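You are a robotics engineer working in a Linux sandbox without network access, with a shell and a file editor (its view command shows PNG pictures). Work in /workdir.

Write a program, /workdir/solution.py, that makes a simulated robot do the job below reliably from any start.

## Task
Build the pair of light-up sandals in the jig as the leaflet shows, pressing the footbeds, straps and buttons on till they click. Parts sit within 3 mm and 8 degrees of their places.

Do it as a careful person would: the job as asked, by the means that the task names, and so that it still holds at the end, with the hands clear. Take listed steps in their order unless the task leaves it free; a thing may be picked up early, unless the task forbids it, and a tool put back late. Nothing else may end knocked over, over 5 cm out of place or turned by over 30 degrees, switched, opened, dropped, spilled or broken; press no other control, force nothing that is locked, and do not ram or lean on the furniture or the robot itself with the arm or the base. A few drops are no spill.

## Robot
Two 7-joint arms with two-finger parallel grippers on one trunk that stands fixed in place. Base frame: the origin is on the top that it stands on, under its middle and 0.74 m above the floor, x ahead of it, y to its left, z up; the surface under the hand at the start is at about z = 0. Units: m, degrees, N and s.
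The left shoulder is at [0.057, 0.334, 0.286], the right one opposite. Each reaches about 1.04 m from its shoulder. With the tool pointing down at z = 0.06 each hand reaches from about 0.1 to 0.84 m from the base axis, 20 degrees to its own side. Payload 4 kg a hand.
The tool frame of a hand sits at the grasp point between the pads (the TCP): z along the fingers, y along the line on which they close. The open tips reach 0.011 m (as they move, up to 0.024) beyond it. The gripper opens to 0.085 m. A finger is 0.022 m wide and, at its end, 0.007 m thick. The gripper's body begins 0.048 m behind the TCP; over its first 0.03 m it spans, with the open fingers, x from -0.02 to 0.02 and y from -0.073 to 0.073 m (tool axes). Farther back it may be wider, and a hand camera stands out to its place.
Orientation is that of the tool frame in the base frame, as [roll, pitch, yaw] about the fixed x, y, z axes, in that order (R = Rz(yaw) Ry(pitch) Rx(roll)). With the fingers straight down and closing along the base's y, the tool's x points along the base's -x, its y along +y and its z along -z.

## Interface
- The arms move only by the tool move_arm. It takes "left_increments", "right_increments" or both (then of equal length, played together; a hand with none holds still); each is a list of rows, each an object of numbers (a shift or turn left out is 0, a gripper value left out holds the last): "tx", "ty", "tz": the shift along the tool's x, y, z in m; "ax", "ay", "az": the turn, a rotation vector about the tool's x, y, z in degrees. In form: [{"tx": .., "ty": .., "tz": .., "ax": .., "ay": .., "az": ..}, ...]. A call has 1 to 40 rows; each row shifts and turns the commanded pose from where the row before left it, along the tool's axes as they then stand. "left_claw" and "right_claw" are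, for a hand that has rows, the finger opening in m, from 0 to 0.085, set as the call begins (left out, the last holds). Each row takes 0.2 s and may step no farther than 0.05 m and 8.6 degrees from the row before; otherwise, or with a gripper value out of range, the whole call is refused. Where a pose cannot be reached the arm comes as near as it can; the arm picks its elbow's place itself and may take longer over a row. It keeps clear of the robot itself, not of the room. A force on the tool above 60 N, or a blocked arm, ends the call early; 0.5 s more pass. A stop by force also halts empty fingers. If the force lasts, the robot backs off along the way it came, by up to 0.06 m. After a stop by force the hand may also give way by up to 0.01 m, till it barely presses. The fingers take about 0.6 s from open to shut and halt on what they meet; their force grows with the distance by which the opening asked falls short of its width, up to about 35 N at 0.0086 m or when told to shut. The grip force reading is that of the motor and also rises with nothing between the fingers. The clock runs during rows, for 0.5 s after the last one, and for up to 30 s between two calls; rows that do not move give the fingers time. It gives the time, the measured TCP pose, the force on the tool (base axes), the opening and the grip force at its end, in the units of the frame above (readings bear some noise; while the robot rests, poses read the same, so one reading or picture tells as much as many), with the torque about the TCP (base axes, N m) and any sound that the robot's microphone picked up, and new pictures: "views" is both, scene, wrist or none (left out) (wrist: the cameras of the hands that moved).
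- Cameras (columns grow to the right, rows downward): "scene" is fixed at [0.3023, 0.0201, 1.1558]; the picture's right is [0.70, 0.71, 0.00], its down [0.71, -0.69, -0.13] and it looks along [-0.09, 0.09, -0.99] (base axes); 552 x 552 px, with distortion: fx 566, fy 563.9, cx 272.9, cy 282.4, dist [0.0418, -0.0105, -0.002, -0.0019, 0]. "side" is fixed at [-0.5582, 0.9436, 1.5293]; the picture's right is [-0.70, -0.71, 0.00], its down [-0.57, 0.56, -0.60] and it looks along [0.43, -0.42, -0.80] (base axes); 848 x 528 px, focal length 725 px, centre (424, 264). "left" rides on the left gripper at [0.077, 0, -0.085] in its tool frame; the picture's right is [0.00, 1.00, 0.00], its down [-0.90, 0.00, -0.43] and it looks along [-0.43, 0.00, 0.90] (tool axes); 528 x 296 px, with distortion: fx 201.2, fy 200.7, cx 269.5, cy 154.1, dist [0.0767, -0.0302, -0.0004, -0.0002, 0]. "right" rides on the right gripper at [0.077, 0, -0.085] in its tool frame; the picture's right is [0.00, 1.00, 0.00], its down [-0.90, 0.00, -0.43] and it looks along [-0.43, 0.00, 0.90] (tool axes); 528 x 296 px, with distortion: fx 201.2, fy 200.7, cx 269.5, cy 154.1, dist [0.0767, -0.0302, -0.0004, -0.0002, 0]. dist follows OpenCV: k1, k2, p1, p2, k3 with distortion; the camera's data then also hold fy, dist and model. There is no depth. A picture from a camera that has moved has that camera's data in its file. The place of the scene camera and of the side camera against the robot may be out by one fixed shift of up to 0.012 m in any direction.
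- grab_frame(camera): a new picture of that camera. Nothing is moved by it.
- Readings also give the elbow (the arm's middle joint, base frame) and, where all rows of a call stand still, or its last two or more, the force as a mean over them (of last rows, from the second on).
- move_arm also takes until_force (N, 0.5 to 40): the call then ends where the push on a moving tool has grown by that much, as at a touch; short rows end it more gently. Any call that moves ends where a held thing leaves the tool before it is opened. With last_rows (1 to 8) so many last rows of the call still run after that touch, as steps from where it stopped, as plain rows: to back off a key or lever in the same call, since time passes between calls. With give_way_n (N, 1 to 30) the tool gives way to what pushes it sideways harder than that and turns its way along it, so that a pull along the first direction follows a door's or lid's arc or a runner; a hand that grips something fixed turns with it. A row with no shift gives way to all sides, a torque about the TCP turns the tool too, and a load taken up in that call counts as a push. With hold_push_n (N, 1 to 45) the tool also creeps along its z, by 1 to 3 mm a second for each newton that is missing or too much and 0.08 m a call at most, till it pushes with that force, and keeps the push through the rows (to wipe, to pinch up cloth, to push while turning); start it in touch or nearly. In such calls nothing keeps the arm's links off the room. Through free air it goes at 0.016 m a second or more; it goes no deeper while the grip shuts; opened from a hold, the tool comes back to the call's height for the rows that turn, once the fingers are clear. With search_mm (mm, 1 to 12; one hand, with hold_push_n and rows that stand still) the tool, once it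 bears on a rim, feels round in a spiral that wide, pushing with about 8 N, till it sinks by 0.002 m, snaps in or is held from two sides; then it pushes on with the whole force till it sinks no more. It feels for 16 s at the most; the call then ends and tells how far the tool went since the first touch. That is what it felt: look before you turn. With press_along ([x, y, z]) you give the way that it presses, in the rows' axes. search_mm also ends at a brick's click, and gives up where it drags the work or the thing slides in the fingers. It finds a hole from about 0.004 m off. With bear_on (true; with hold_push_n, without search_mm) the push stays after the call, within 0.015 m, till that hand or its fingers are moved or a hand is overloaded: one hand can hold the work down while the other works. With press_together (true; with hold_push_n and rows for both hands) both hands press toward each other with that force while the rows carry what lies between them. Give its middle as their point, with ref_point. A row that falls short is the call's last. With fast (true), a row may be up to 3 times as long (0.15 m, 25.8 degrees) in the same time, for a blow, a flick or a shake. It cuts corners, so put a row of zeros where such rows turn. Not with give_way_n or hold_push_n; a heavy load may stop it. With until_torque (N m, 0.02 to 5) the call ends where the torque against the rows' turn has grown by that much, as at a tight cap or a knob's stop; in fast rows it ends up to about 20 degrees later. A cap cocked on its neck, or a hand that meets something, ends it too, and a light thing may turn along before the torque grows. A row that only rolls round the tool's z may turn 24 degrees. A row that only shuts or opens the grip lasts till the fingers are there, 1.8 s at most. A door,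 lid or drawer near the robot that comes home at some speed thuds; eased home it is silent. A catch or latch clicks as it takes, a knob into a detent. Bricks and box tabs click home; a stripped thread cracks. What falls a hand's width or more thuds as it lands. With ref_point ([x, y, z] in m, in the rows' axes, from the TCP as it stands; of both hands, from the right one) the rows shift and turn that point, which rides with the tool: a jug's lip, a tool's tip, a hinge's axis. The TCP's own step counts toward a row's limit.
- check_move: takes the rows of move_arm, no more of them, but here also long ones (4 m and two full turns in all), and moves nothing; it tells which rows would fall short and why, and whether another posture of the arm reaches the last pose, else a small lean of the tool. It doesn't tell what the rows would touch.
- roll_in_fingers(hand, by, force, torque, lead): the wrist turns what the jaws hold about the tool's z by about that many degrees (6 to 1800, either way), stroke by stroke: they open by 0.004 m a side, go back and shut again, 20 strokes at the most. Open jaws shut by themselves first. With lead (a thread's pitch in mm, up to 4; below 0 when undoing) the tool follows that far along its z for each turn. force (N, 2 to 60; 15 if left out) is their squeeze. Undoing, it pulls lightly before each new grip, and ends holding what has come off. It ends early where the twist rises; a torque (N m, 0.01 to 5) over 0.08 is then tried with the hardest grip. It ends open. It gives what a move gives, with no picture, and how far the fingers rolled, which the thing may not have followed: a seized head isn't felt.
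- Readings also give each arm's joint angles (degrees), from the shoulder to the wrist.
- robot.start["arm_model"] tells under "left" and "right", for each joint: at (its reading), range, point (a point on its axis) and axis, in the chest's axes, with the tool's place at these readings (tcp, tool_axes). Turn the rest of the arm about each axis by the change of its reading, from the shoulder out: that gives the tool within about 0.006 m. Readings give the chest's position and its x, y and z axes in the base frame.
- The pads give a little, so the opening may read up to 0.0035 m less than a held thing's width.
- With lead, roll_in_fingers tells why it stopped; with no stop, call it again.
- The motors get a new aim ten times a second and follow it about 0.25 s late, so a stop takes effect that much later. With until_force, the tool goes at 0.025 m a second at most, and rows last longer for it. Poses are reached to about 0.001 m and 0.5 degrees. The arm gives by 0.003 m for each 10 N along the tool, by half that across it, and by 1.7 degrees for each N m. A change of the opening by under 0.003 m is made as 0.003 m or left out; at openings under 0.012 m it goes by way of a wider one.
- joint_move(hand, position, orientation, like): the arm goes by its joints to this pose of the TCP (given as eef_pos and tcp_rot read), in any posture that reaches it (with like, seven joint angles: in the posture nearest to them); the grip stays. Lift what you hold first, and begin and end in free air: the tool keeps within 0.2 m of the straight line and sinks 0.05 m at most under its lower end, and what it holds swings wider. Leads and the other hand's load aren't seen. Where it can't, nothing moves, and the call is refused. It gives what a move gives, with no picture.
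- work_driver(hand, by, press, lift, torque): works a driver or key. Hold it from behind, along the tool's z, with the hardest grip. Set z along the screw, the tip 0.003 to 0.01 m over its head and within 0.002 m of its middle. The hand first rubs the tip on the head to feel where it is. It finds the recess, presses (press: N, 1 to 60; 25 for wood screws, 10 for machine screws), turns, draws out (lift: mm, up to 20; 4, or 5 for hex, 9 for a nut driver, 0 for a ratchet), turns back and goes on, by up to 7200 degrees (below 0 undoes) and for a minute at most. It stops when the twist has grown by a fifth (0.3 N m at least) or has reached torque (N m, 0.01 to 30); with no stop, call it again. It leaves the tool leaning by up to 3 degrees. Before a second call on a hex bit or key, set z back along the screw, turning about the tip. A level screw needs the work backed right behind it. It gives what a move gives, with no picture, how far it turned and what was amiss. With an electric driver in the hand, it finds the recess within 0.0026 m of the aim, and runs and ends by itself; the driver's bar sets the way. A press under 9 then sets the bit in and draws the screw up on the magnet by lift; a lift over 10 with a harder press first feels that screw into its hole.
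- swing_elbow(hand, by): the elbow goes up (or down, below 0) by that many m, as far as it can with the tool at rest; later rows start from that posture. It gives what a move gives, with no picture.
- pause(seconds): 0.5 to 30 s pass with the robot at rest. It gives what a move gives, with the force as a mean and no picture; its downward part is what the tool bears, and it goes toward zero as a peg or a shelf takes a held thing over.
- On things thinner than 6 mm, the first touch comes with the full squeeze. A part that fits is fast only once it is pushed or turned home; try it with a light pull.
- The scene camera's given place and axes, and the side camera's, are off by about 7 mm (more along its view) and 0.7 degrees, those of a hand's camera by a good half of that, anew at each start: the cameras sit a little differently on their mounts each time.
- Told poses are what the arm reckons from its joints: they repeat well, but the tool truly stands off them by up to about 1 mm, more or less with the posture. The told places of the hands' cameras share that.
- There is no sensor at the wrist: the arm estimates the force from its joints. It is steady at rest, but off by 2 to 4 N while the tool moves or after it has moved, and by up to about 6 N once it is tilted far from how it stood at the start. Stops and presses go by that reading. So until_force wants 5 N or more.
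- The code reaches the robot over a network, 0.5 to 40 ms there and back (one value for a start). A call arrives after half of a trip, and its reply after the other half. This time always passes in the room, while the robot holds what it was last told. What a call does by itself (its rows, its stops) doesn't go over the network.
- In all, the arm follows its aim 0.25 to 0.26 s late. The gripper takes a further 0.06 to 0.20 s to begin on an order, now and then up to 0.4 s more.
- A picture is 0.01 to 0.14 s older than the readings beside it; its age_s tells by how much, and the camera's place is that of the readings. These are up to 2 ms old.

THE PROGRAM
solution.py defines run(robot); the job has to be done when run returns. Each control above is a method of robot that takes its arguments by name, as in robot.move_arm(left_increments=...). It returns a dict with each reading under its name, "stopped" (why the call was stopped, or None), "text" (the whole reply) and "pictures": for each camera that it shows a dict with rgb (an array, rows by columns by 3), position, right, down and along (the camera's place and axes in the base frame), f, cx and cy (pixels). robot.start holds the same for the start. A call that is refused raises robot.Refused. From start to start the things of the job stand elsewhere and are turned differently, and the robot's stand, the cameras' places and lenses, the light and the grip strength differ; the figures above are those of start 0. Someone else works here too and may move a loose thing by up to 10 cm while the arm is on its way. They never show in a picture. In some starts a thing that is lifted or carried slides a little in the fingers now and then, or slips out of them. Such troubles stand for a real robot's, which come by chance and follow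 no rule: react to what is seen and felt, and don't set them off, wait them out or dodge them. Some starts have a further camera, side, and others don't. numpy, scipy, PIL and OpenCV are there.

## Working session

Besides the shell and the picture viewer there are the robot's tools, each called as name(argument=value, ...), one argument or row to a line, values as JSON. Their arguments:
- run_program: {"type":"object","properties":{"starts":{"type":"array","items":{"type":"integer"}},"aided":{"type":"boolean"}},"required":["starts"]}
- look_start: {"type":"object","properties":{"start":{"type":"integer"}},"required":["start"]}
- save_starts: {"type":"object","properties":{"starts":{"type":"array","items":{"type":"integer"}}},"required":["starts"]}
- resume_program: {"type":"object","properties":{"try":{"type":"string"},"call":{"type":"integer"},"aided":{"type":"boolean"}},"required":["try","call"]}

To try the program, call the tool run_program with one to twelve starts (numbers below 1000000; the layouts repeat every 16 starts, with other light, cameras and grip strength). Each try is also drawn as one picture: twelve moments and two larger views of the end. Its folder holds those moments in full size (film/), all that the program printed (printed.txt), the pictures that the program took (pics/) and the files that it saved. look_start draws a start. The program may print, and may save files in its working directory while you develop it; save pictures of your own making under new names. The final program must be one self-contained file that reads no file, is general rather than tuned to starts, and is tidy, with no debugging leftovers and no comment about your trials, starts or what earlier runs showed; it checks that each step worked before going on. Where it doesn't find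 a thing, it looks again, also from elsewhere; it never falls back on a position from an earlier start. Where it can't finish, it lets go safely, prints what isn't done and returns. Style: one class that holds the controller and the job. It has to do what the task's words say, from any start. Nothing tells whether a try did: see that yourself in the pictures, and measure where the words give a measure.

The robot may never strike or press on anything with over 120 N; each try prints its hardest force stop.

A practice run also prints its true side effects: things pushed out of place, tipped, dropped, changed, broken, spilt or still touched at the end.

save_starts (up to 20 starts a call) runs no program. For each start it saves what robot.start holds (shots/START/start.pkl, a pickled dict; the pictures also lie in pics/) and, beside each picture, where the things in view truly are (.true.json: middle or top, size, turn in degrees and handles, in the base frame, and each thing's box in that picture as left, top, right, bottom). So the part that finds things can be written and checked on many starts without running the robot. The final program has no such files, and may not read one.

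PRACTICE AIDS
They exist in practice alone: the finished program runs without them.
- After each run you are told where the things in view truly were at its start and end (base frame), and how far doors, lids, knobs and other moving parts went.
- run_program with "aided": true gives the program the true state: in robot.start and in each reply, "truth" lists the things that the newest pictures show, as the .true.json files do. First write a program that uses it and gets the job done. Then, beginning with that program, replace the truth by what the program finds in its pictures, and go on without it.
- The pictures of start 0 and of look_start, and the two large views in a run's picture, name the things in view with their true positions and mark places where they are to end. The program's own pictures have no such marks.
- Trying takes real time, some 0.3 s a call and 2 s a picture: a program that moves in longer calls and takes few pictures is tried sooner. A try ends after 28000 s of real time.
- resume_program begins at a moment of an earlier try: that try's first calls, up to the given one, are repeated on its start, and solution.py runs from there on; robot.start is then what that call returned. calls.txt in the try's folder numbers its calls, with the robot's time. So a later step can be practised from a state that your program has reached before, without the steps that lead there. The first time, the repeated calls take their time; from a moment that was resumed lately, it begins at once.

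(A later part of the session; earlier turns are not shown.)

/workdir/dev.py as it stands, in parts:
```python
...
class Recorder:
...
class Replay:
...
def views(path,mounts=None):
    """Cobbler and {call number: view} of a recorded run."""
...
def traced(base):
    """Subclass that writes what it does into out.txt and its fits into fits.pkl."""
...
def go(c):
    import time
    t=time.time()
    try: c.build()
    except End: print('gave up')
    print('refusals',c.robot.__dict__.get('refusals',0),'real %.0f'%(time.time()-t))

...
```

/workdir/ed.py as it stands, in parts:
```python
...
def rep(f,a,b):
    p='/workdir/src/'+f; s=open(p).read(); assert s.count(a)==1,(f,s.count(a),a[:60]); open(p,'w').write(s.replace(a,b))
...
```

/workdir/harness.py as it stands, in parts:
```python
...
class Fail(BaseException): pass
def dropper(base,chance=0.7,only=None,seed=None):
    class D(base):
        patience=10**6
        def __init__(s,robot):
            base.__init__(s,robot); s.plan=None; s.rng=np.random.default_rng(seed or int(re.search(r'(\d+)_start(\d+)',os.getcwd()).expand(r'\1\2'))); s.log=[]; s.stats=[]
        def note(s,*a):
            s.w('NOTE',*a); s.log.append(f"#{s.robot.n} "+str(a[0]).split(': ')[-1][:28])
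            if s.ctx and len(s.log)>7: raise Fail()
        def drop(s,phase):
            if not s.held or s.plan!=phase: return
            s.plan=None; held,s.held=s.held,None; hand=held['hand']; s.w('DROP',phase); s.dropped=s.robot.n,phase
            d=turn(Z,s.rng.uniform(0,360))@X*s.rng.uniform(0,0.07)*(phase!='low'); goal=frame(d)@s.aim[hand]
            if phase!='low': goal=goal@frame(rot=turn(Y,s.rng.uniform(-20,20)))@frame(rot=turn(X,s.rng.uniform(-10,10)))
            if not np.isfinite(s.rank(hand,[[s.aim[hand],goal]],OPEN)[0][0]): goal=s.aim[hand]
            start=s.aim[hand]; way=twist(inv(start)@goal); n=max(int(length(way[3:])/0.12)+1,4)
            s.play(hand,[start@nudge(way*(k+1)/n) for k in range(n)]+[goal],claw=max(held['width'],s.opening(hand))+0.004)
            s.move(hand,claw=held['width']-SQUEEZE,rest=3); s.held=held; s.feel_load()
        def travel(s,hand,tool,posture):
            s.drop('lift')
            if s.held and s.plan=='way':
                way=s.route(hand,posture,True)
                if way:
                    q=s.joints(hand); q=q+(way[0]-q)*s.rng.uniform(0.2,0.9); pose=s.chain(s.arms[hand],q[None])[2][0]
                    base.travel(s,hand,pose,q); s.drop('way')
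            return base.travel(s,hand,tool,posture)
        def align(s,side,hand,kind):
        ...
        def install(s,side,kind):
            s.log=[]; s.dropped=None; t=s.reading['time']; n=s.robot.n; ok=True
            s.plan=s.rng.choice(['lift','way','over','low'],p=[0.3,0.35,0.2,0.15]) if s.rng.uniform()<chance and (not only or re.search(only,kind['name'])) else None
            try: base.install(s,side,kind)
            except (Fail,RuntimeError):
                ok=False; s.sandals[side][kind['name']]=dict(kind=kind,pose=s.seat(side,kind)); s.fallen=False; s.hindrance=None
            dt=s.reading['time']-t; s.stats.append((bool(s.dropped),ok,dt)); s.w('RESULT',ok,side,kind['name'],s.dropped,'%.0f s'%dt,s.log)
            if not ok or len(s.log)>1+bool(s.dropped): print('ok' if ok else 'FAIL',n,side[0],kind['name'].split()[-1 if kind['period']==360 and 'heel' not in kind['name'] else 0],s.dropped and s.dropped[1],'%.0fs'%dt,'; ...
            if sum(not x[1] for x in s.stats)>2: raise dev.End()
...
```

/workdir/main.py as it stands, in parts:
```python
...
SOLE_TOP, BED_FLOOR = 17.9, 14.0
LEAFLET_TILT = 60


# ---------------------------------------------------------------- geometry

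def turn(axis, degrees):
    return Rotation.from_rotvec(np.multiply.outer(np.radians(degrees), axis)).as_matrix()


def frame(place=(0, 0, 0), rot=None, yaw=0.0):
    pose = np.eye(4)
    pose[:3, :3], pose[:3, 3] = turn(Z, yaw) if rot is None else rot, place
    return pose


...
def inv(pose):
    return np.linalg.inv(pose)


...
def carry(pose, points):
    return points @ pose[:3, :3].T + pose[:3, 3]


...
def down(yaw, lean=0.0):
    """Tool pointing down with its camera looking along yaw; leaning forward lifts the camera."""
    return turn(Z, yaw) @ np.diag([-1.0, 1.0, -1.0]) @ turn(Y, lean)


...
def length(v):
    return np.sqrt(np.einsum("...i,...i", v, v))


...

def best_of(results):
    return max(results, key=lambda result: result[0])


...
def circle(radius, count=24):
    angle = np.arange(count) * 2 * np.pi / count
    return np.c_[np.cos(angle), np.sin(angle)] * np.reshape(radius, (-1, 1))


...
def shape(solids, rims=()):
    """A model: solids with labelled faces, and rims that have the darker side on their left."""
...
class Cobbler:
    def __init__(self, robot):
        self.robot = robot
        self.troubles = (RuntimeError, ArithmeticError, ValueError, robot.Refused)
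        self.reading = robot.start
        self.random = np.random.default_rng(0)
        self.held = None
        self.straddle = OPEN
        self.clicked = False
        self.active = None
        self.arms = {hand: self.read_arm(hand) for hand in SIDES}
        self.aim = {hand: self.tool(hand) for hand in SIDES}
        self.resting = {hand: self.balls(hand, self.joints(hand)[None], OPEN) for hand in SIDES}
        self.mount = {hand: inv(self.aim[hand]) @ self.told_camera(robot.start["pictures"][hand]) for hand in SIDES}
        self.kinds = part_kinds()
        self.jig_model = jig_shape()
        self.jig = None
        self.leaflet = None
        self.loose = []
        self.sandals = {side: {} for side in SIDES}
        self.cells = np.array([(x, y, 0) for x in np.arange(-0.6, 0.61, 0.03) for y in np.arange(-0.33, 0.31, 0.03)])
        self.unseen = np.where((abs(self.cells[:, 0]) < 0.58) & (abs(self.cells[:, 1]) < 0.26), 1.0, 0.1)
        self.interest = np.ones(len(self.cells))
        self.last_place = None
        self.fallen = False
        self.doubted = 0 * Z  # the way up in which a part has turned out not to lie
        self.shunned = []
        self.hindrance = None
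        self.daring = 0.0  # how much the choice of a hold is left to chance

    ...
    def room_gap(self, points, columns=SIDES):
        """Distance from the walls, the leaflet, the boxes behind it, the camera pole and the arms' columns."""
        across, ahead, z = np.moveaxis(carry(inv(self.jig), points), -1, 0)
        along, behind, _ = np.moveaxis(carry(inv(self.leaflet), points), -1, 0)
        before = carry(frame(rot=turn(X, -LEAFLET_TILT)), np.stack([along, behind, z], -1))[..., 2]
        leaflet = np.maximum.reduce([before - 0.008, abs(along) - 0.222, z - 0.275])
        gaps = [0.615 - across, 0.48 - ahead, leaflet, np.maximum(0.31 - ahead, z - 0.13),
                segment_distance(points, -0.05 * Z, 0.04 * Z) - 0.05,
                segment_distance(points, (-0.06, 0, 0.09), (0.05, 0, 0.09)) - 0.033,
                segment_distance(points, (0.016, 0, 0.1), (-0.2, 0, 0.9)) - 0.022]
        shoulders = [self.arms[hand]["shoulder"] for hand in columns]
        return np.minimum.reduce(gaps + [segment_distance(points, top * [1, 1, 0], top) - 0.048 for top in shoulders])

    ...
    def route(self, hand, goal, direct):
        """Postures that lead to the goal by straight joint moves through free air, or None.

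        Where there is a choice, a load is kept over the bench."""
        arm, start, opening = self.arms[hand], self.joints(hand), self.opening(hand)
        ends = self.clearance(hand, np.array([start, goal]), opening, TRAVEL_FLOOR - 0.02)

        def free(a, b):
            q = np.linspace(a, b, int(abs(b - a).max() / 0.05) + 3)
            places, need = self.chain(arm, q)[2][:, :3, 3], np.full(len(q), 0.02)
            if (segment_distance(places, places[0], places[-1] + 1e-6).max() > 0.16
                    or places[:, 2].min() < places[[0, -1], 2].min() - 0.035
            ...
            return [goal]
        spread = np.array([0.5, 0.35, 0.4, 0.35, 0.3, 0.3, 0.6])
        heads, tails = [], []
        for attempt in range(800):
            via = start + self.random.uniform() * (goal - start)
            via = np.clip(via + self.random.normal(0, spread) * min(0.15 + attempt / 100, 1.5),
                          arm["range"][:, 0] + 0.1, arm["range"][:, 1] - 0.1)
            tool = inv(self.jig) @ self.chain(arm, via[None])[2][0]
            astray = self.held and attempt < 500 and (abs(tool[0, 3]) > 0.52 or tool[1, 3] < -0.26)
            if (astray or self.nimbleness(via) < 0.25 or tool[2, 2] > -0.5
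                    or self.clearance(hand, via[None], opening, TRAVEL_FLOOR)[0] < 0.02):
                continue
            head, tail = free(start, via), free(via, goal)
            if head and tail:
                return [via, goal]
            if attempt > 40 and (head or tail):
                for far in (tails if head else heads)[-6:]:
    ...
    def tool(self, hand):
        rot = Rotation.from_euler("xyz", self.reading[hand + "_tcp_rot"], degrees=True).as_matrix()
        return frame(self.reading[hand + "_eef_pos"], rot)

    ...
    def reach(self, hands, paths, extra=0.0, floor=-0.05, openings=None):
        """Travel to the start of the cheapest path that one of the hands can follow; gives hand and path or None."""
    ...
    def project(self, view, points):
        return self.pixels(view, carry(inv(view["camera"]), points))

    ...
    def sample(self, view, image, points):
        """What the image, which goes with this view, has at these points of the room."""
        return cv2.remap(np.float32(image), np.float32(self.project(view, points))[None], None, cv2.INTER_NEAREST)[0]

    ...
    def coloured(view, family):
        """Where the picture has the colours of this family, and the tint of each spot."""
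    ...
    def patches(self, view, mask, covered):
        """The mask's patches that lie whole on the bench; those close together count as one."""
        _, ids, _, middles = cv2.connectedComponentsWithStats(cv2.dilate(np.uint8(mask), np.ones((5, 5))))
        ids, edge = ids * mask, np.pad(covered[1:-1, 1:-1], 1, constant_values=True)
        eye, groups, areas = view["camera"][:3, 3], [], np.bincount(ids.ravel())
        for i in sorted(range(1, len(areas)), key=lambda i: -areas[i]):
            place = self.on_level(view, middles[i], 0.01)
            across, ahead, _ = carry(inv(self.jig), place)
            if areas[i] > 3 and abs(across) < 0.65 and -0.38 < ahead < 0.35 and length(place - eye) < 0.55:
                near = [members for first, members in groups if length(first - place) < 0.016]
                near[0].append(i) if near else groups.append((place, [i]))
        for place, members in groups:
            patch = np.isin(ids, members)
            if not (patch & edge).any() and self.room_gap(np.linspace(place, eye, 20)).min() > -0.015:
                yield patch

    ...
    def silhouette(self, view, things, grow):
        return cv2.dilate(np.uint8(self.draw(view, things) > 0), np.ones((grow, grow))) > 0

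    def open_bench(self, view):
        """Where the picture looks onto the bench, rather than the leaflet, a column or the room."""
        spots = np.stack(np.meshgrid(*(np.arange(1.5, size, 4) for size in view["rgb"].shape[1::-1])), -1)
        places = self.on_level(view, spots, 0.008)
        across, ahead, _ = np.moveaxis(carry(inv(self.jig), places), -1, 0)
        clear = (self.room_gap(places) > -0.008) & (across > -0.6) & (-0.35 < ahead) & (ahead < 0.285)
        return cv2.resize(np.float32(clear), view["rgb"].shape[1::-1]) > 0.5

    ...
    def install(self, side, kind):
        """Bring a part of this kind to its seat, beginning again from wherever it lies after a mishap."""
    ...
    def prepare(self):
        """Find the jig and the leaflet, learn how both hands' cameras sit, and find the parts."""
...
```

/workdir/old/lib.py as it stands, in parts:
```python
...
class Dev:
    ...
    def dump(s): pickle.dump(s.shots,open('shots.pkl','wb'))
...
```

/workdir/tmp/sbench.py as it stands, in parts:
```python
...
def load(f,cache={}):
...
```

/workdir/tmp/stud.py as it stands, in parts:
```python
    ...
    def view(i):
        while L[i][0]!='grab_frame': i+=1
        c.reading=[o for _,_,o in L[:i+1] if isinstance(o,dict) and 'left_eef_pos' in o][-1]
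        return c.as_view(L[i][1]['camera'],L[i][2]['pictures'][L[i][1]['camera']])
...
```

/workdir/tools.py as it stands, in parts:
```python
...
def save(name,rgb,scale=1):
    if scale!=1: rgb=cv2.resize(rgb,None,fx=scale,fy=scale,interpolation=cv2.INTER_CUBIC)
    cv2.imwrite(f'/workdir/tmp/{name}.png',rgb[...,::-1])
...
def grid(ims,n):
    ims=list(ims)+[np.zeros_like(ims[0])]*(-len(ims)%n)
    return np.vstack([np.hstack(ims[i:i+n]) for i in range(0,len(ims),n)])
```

View /workdir/tmp/a.png

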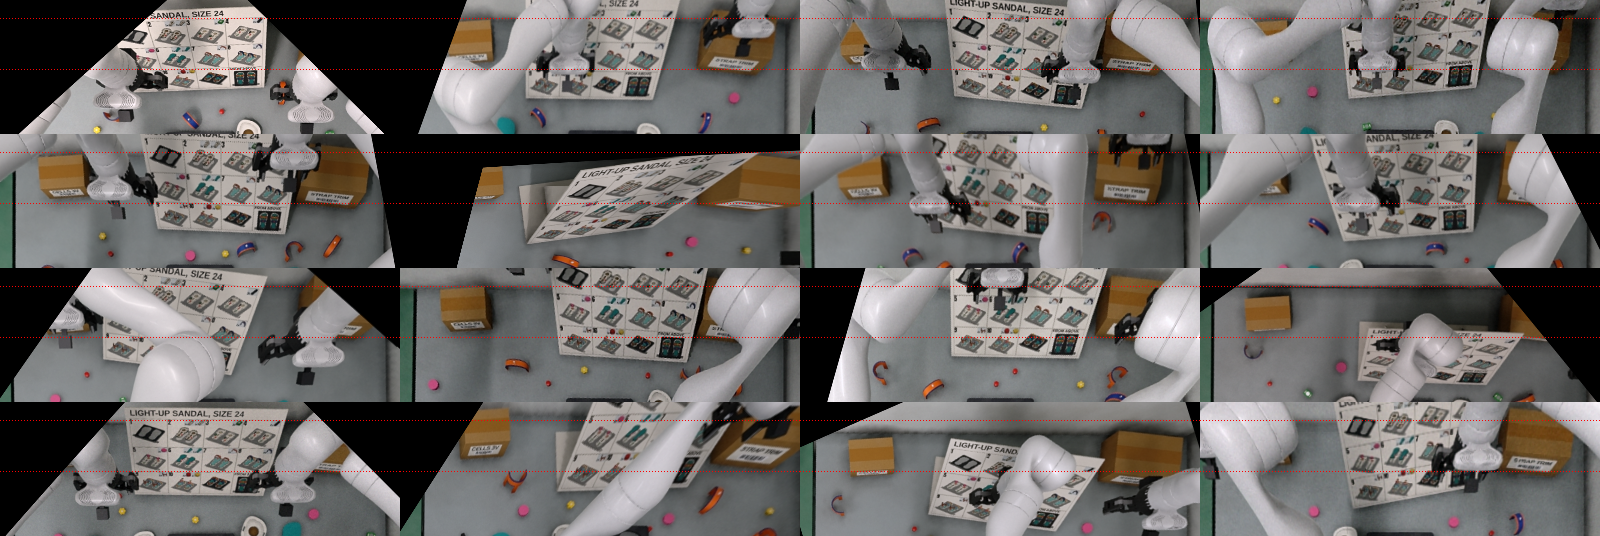

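```bash
cd /workdir && sed -n 80,140p dev.py; ls -d runs/034* runs/027*; cat > tmp/boxes.py <<'E'
import sys,glob,pickle,numpy as np,dev,cv2
from main import *
out=[]
for d in sys.argv[1:]:
    r=dev.Replay(d+'/log.pkl'); c=Cobbler(r)
    c.survey=lambda:None
    try: c.prepare()
    except dev.End as e: print(d,'diverged',e); continue
    _,V,L=dev.views(d+'/log.pkl',c.mount)
    for side,ac in ((0,-0.44),(1,0.42)):
        P=carry(c.jig,np.array([ac,0.39,0.05])); got=[]
        for n,v in V.items():
            cor=carry(c.jig,np.array([(ac+x,0.39+y,z) for x in(-.09,.09) for y in(-.06,.06) for z in (0,.08)]))
            if (carry(inv(v['camera']),cor)[:,2]<0.05).any() or length(v['camera'][:3,3]-P)>0.6: continue
            uv=c.project(v,cor)
            if (uv>0).all() and (uv<[528,296]).all():
                hid=c.sample(v,c.silhouette(v,v['hiders'],3),cor).sum()
                got.append((hid,n))
        got=sorted(got)[:5]; print(d,side,got,flush=True)
        out.append(dict(run=d,side=side,jig=c.jig,leaflet=c.leaflet,views=[V[n] for h,n in got]))
pickle.dump(out,open('tmp/boxviews.pkl','wb'))
E
timeout 560 ./py tmp/boxes.py runs/034_*
```

```text
            try: return base.play(s,hand,poses,claw,**how)
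            finally:
                r=s.reading; who=[f.name for f in traceback.extract_stack()[-4:-1] if f.name not in('move','play')][-1]
                extra={k:v for k,v in r.items() if not k.startswith(('left','right','chest')) and k not in('text','time','pictures','truth') and v}
                s.w(who,hand[0],'z%.1f'%(s.tool(hand)[2,3]*1e3),'err',(s.tool(hand)-s.aim[hand])[:3,3]*1e3,'F',r[hand+'_contact_force'],'w%.1f'%(r[hand+'_gripper_width']*1e3),'g',r[hand+'_finger_force'],extra or '')
        def look(s,camera):
            v=base.look(s,camera); v['n']=s.robot.n; return v
        def locate(s,kind,views,place,guesses):
            st=state_of(s); score,P=base.locate(s,kind,views,place,guesses)
            pickle.dump(dict(st=st,kind=kind['name'],views=[v['n'] for v in views],place=place,guesses=guesses,score=score,pose=P),open(f'study_{s.robot.n}.pkl','wb'))
            s.w('STUDY',[v['n'] for v in views],(place*1e3).round(),'%.2f'%score,*([] if P is None else [(main.middle(kind,P)*1e3).round(),'up',P[2,:3].round(2),'yaw %.0f'%heading(P)]))
            return score,P
        def approach(s,side,part):
            st=state_of(s,part)
            try: return base.approach(s,side,part)
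            except RuntimeError:
                pickle.dump(dict(st=st,side=side),open(f'approach_{s.robot.n}.pkl','wb')); raise
    def wrapm(name,show):
        def f(s,*a,**k):
            s.w('>',name,show(s,*a)); s.ctx.append(name)
            try: return getattr(super(T,s),name)(*a,**k)
            finally: s.ctx.pop()
        setattr(T,name,f)
    def snap(s,side,kind):
        pickle.dump(state_of(s),open(f'state_{s.robot.n}.pkl','wb'))
        return f"==== {side} {kind['name']}"
    wrapm('install',snap)
    wrapm('pick',lambda s,side,p:f"{p['pose'][:2,3]*1e3} {heading(p['pose']):.0f} worth {p['worth']:.2f}")
    wrapm('place',lambda s,*a:'')
    wrapm('set_aside',lambda s,*a:'')
    wrapm('press_from_above',lambda s,*a:'')
    wrapm('search',lambda s,*a:'')
    wrapm('enter',lambda s,h,k,home:f"home z {home[2,3]*1e3:.1f}")
    wrapm('travel',lambda s,h,t,q:f"{h} {t[:3,3]*1e3} yaw {heading(t):.0f} lean {np.degrees(np.arccos(-t[2,2].clip(-1,1))):.0f}")
    return T

STATE='reading aim resting mount jig leaflet unseen active straddle arms random last_place interest'.split()
def state_of(s,part=None):
    import copy
    pack=lambda p:dict(p,kind=p['kind']['name'],**({'this':True} if p is part else {}))
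    st={k:getattr(s,k) for k in STATE+['fallen','doubted','shunned']}; st.update(loose=[pack(p) for p in s.loose],sandals={a:{n:pack(p) for n,p in d.items()} for a,d in s.sandals.items()})
    st['reading']={k:v for k,v in st['reading'].items() if k!='pictures'}
    return copy.deepcopy(st)
def resumed(cls,robot,run,n):
    """cls in the state that it had at call n of that run."""
    import glob
    d=rundir(run); r=Recorder(robot,pickle.load(open(d+'/log.pkl','rb'))[2]); r.n=n
    pickle.dump(('offset',{},n),r._f)
    c=cls(r); st=pickle.load(open(f'{d}/state_{n}.pkl','rb')); un=lambda p:dict(p,kind=c.kinds[p['kind']])
    c.__dict__.update(st); c.loose=[un(p) for p in c.loose]; c.sandals={a:{k:un(p) for k,p in x.items()} for a,x in c.sandals.items()}
    c.prepare=lambda:True
    return c

def go(c):
    import time
    t=time.time()
    try: c.build()
    except End: print('gave up')
    print('refusals',c.robot.__dict__.get('refusals',0),'real %.0f'%(time.time()-t))

def rundir(key):
runs/027_start101
runs/027_start103
runs/027_start105
runs/027_start107
runs/027_start108
runs/027_start109
runs/027_start110
runs/027_start111
runs/027_start96
runs/027_start97
runs/027_start98
runs/027_start99
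runs/034_start140
runs/034_start141
runs/034_start142
runs/034_start143
runs/034_start145
runs/034_start147
runs/034_start150
runs/034_start153
runs/034_start140 0 [(np.float32(0.0), 149), (np.float32(2.0), 151), (np.float32(3.0), 134)]
runs/034_start140 1 [(np.float32(0.0), 204), (np.float32(0.0), 722), (np.float32(0.0), 1483), (np.float32(0.0), 1503), (np.float32(1.0), 957)]
runs/034_start141 0 [(np.float32(1.0), 985), (np.float32(2.0), 478), (np.float32(3.0), 703), (np.float32(4.0), 393), (np.float32(4.0), 424)]
runs/034_start141 1 [(np.float32(1.0), 1452), (np.float32(2.0), 862), (np.float32(2.0), 1285), (np.float32(2.0), 1461), (np.float32(3.0), 1433)]
runs/034_start142 0 [(np.float32(0.0), 690), (np.float32(3.0), 1061), (np.float32(5.0), 1219)]
runs/034_start142 1 [(np.float32(0.0), 156), (np.float32(0.0), 182), (np.float32(0.0), 1374), (np.float32(3.0), 1314), (np.float32(4.0), 203)]
runs/034_start143 0 [(np.float32(2.0), 212)]
runs/034_start143 1 [(np.float32(0.0), 340), (np.float32(1.0), 31), (np.float32(2.0), 299), (np.float32(2.0), 536), (np.float32(2.0), 1103)]
runs/034_start145 0 []
runs/034_start145 1 [(np.float32(0.0), 381), (np.float32(2.0), 180), (np.float32(2.0), 350), (np.float32(3.0), 246), (np.float32(3.0), 601)]
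runs/034_start147 0 [(np.float32(0.0), 592), (np.float32(0.0), 1116), (np.float32(3.0), 422), (np.float32(3.0), 1187), (np.float32(3.0), 1238)]
runs/034_start147 1 [(np.float32(5.0), 823)]
runs/034_start150 0 [(np.float32(0.0), 1244), (np.float32(0.0), 1273), (np.float32(1.0), 77), (np.float32(3.0), 427), (np.float32(3.0), 1221)]
runs/034_start150 1 [(np.float32(0.0), 896), (np.float32(3.0), 48)]
runs/034_start153 0 [(np.float32(0.0), 324), (np.float32(0.0), 1401), (np.float32(0.0), 1567), (np.float32(0.0), 1722), (np.float32(0.0), 1743)]
runs/034_start153 1 [(np.float32(0.0), 282), (np.float32(2.0), 699), (np.float32(4.0), 601), (np.float32(4.0), 720), (np.float32(5.0), 680)]
```

```bash
cd /workdir && cat > tmp/boxfit.py <<'E'
import pickle,types,numpy as np,cv2,tools
from scipy.optimize import minimize
from main import *
from PIL import Image
c=Cobbler(types.SimpleNamespace(start=tools.load(0),Refused=KeyError)); T=[]
for e in pickle.load(open('tmp/boxviews.pkl','rb')):
    if len(e['views'])<3: continue
    jig=e['jig']; c.jig=jig; c.leaflet=e['leaflet']; ac=(-0.44,0.42)[e['side']]; data=[]
    for v in e['views']:
        m=c.coloured(v,'brown')[0]; n,ids=cv2.connectedComponents(np.uint8(m)); 
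        uv=c.project(v,carry(jig,np.array([ac,0.39,0.05]))); near=np.zeros(m.shape,np.uint8); cv2.circle(near,tuple(uv.astype(int).tolist()),25,1,-1)
        k=np.bincount(ids[(near>0)&m],minlength=1).argmax(); m=ids==k
        hull=cv2.fillConvexPoly(np.zeros(m.shape,np.uint8),cv2.convexHull(cv2.findNonZero(np.uint8(m))),1)
        ok=~c.silhouette(v,v['hiders'],5)
        data.append((v,hull.astype(np.float32),ok))
    def cor(p): return carry(jig@frame([p[0],p[1],0],yaw=p[2]*300),np.array([(x*p[3]/2,y*p[4]/2,z*p[5]) for x in(-1,1) for y in(-1,1) for z in(0,1)]))
    def cost(p):
        t=0
        for v,h,ok in data:
            im=cv2.fillConvexPoly(np.zeros(h.shape,np.uint8),cv2.convexHull(np.int32(c.project(v,cor(p))*16)),255,cv2.LINE_AA,4)/255
            t+=(abs(im-h)*ok).sum()/h.sum()
        return t/len(data)
    p=np.array([ac,0.39,0,*[(0.14,0.1,0.06),(0.2,0.14,0.09)][e['side']]])
    for s in (0.02,0.006): r=minimize(cost,p,method='Nelder-Mead',options=dict(initial_simplex=np.vstack([p,p+s*np.eye(6)]),maxfev=500)); p=r.x
    print(e['run'],e['side'],(p*[1e3,1e3,300,1e3,1e3,1e3]).round(),round(r.fun,3),flush=True)
    v=data[0][0]; im=v['rgb'].clip(0,255).astype(np.uint8).copy()
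    for a in c.project(v,cor(p)): cv2.circle(im,tuple(a.astype(int).tolist()),2,(0,255,0),-1)
    T.append(im)
Image.fromarray(tools.grid(T[:9],3)).save('tmp/a.png')
E
timeout 560 ./py tmp/boxfit.py
```

```text
runs/034_start140 0 [-431.  381.    4.  140.   97.   59.] 0.018
runs/034_start140 1 [424. 372.  -6. 200. 128.  99.] 0.037
runs/034_start141 0 [-435.  385.    4.  139.  103.   57.] 0.04
runs/034_start141 1 [421. 369.  -6. 199. 127. 101.] 0.043
runs/034_start142 0 [-434.  384.    3.  139.   92.   58.] 0.028
runs/034_start142 1 [424. 372.  -5. 201. 124.  99.] 0.126
runs/034_start143 1 [421. 367.  -6. 200. 122. 100.] 0.062
runs/034_start145 1 [422. 373.  -6. 199. 129.  99.] 0.172
runs/034_start147 0 [-433.  384.    4.  138.  102.   57.] 0.038
runs/034_start150 0 [-433.  384.    5.  139.  100.   58.] 0.03
runs/034_start153 0 [-431.  379.    4.  139.   96.   60.] 0.023
runs/034_start153 1 [502. 348.  19. 134.  93.  97.] 0.323
```

View /workdir/tmp/a.png

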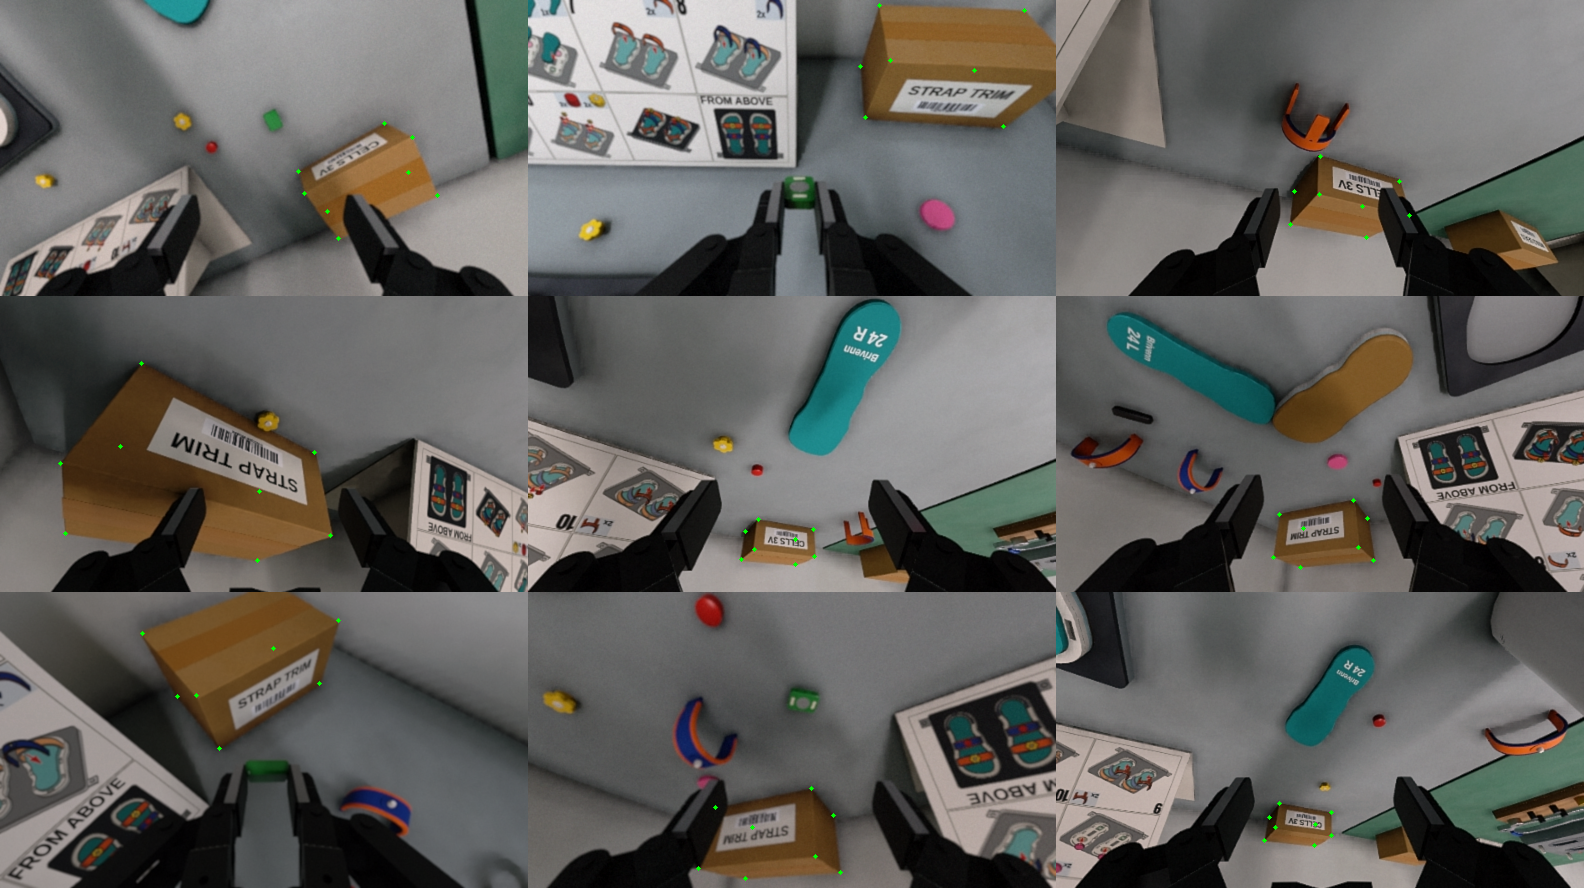

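```bash
cd /workdir && cp main.py old/main_035.py && cat ed.py && cat > tmp/e.py <<'E'
from ed import *
rep('1_head.py','''LEAFLET_TILT = 60
''','''LEAFLET_TILT = 60
# The cardboard boxes at the bench's far edge, in the jig's frame: middle, turn and size.
BOXES = (((-433, 383, 0), 4, (148, 108, 128)), ((422, 371, 0), -6, (208, 138, 208)))
''')
rep('1_head.py','''def best_of(results):''','''def box_distance(points, size):
    """Distance from a box around the origin; it is negative within."""
    beyond = abs(points) - np.divide(size, 2)
    return length(beyond.clip(0)) + beyond.max(-1).clip(max=0)


def best_of(results):''')
rep('3_motion.py','''the leaflet, the boxes behind it, the camera pole''','''the leaflet, the boxes beside it, the camera pole''')
rep('3_motion.py','''        gaps = [0.615 - across, 0.48 - ahead, leaflet, np.maximum(0.31 - ahead, z - 0.13),
''','''        boxes = [box_distance((1000 * np.stack([across, ahead, z], -1) - place) @ turn(Z, yaw), size) / 1000
                 for place, yaw, size in BOXES]
        gaps = [0.615 - across, 0.48 - ahead, leaflet, *boxes,
''')
rep('3_motion.py','''(abs(tool[0, 3]) > 0.52 or tool[1, 3] < -0.26)''','''(abs(tool[0, 3]) > 0.52 or not -0.26 < tool[1, 3] < 0.22)''')
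rep('3_motion.py','''a load is kept over the bench."""''','''a load is kept over the open bench."""''')
rep('2_class.py','''np.arange(-0.33, 0.31, 0.03)''','''np.arange(-0.33, 0.46, 0.03)''')
rep('5_find.py','''-0.38 < ahead < 0.35''','''-0.38 < ahead < 0.47''')
rep('5_find.py','''rather than the leaflet, a column or the room."""
        spots = np.stack(np.meshgrid(*(np.arange(1.5, size, 4) for size in view["rgb"].shape[1::-1])), -1)''','''rather than the leaflet, a box, a column or the room."""
        spots = np.stack(np.meshgrid(*(np.arange(1.5, size, 4) for size in view["rgb"].shape[1::-1])), -1)''')
rep('5_find.py','''        clear = (self.room_gap(places) > -0.008) & (across > -0.6) & (-0.35 < ahead) & (ahead < 0.285)
''','''        clear = (across > -0.6) & (-0.35 < ahead) & (ahead < 0.46)
        clear[clear] = self.room_gap(np.linspace(places[clear], view["camera"][:3, 3], 24)).min(0) > -0.002
''')
E
./py tmp/e.py && python3 build.py && cat > tmp/ob.py <<'E'
import pickle,types,numpy as np,cv2,tools,time
from main import *
from PIL import Image
c=Cobbler(types.SimpleNamespace(start=tools.load(0),Refused=KeyError)); T=[]
for e in pickle.load(open('tmp/boxviews.pkl','rb')):
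    if not e['views']: continue
    c.jig=e['jig']; c.leaflet=e['leaflet']
    v=e['views'][0]; t=time.time(); m=c.open_bench(v); print(round(time.time()-t,2),end=' ')
    im=v['rgb'].clip(0,255).astype(np.uint8).copy(); im[~m]=im[~m]*[0.6,0.6,1]+[0,0,0]
    cs,_=cv2.findContours(np.uint8(m),cv2.RETR_LIST,cv2.CHAIN_APPROX_NONE); cv2.drawContours(im,cs,-1,(0,255,0),1)
    T.append(im)
Image.fromarray(tools.grid(T[:12],3)).save('tmp/a.png')
E
./py tmp/ob.py
```

```text
"""rep(file, old, new): exact single replacement"""
def rep(f,a,b):
    p='/workdir/src/'+f; s=open(p).read(); assert s.count(a)==1,(f,s.count(a),a[:60]); open(p,'w').write(s.replace(a,b))
def between(f,a,b,new):
    p='/workdir/src/'+f; s=open(p).read(); i=s.index(a); j=s.index(b,i) if b else len(s); open(p,'w').write(s[:i]+new+s[j:])
0.14 0.11 0.09 0.1 0.11 0.11 0.09 0.1 0.1 0.09 0.1 0.09 0.1 0.11 0.13 
```

View /workdir/tmp/a.png

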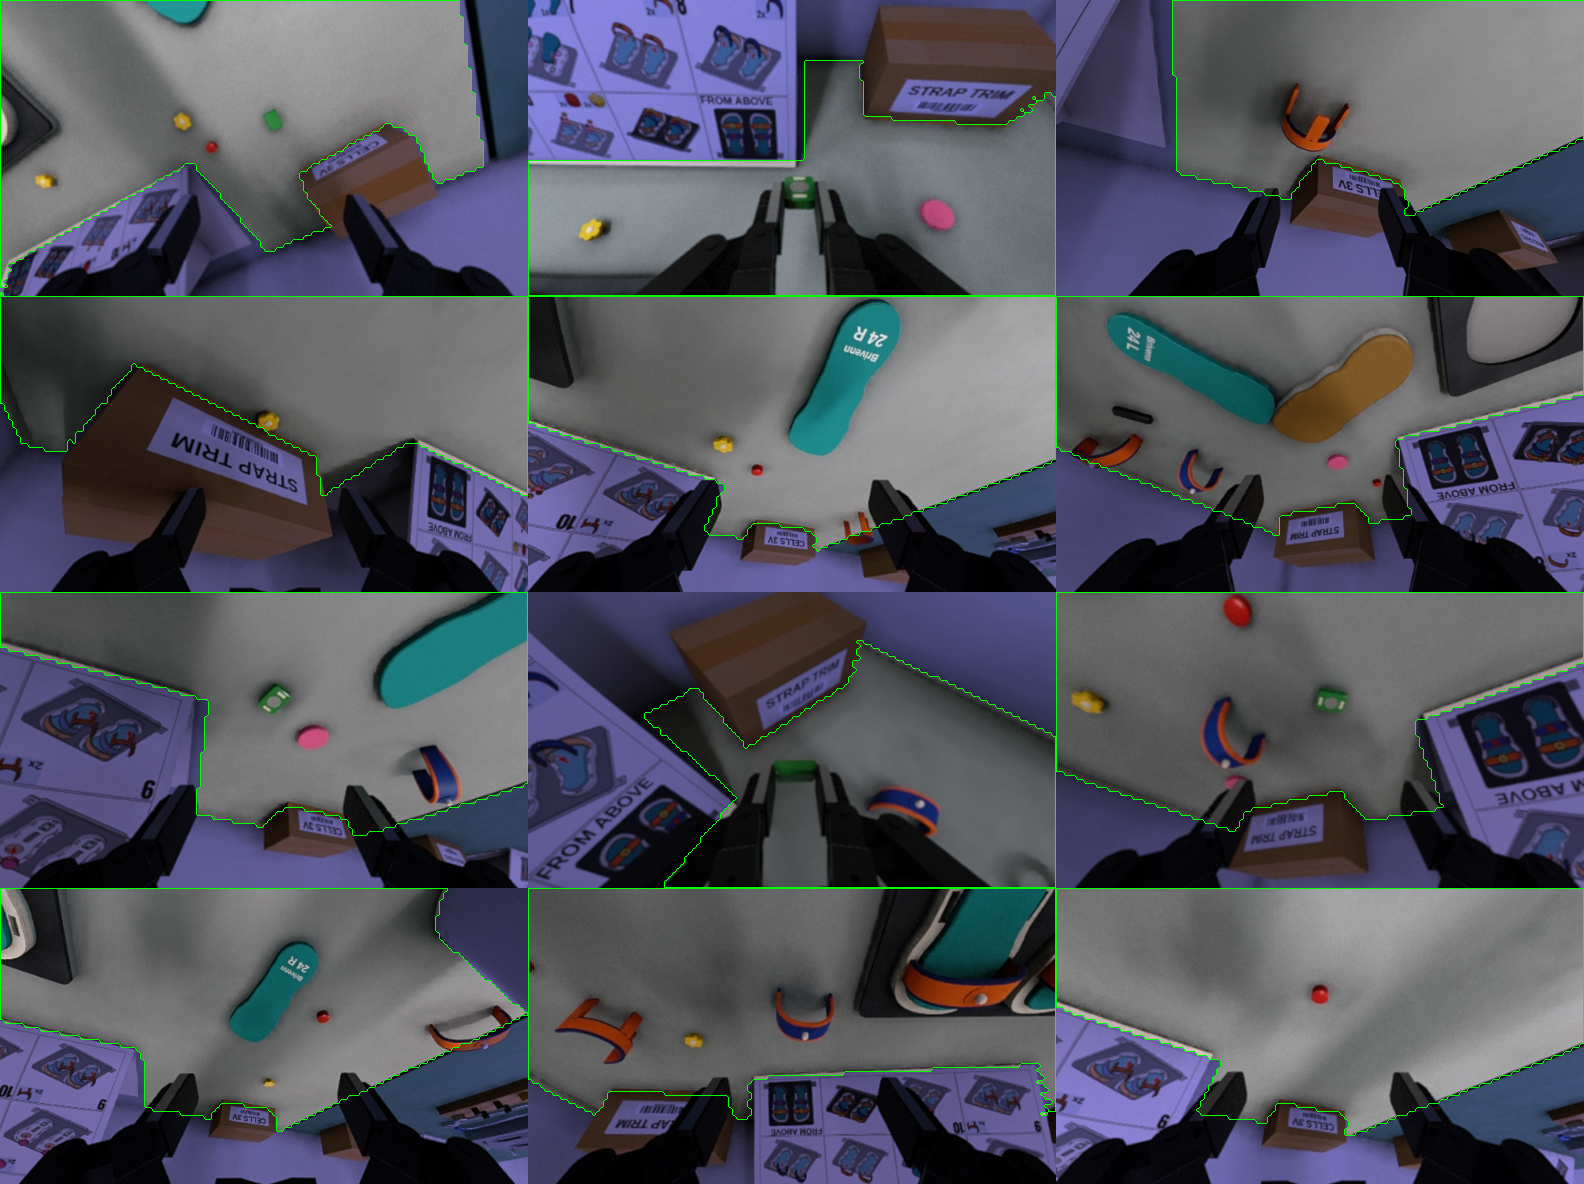

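```bash
cd /workdir && python3 - <<'E'
s=open('harness.py').read()
s=s.replace("def dropper(base,chance=0.7,only=None,seed=None):","def dropper(base,chance=0.7,only=None,seed=None,far=0.0):")
s=s.replace("""            s.drop('lift')
""","""            s.drop('lift')
            if s.held and s.plan=='far':
                spots=[carry(s.jig,np.array([s.rng.uniform(-0.58,0.58),s.rng.uniform(0.24,0.38),0])) for _ in range(400)]
                spots=[p for p in spots if s.room_gap(p+0.02*Z)>0.025][:30]; s.plan='busy'
                got=s.reach([hand],[[frame(p+0.17*Z,down(y))] for p in spots for y in (0,90,180,270)],s.rng.uniform(0,3,4*len(spots)))
                s.plan='far' if got else 'way'; s.drop('far')
""")
s=s.replace("(phase!='low'); goal","(phase not in('low','far')); goal")
s=s.replace("""            try: base.install(s,side,kind)""","""            if s.plan and s.rng.uniform()<far: s.plan='far'
            try: base.install(s,side,kind)""")
open('harness.py','w').write(s)
E
cat > wrap_far.py <<'E'
import sys; sys.path.insert(0,'/workdir')
from main import *
import dev,harness
def run(robot):
    dev.go(harness.dropper(dev.traced(Cobbler),chance=0.45,far=0.8)(dev.Recorder(robot)))
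E
cp wrap_far.py solution.py
```

```text
(no output)
```

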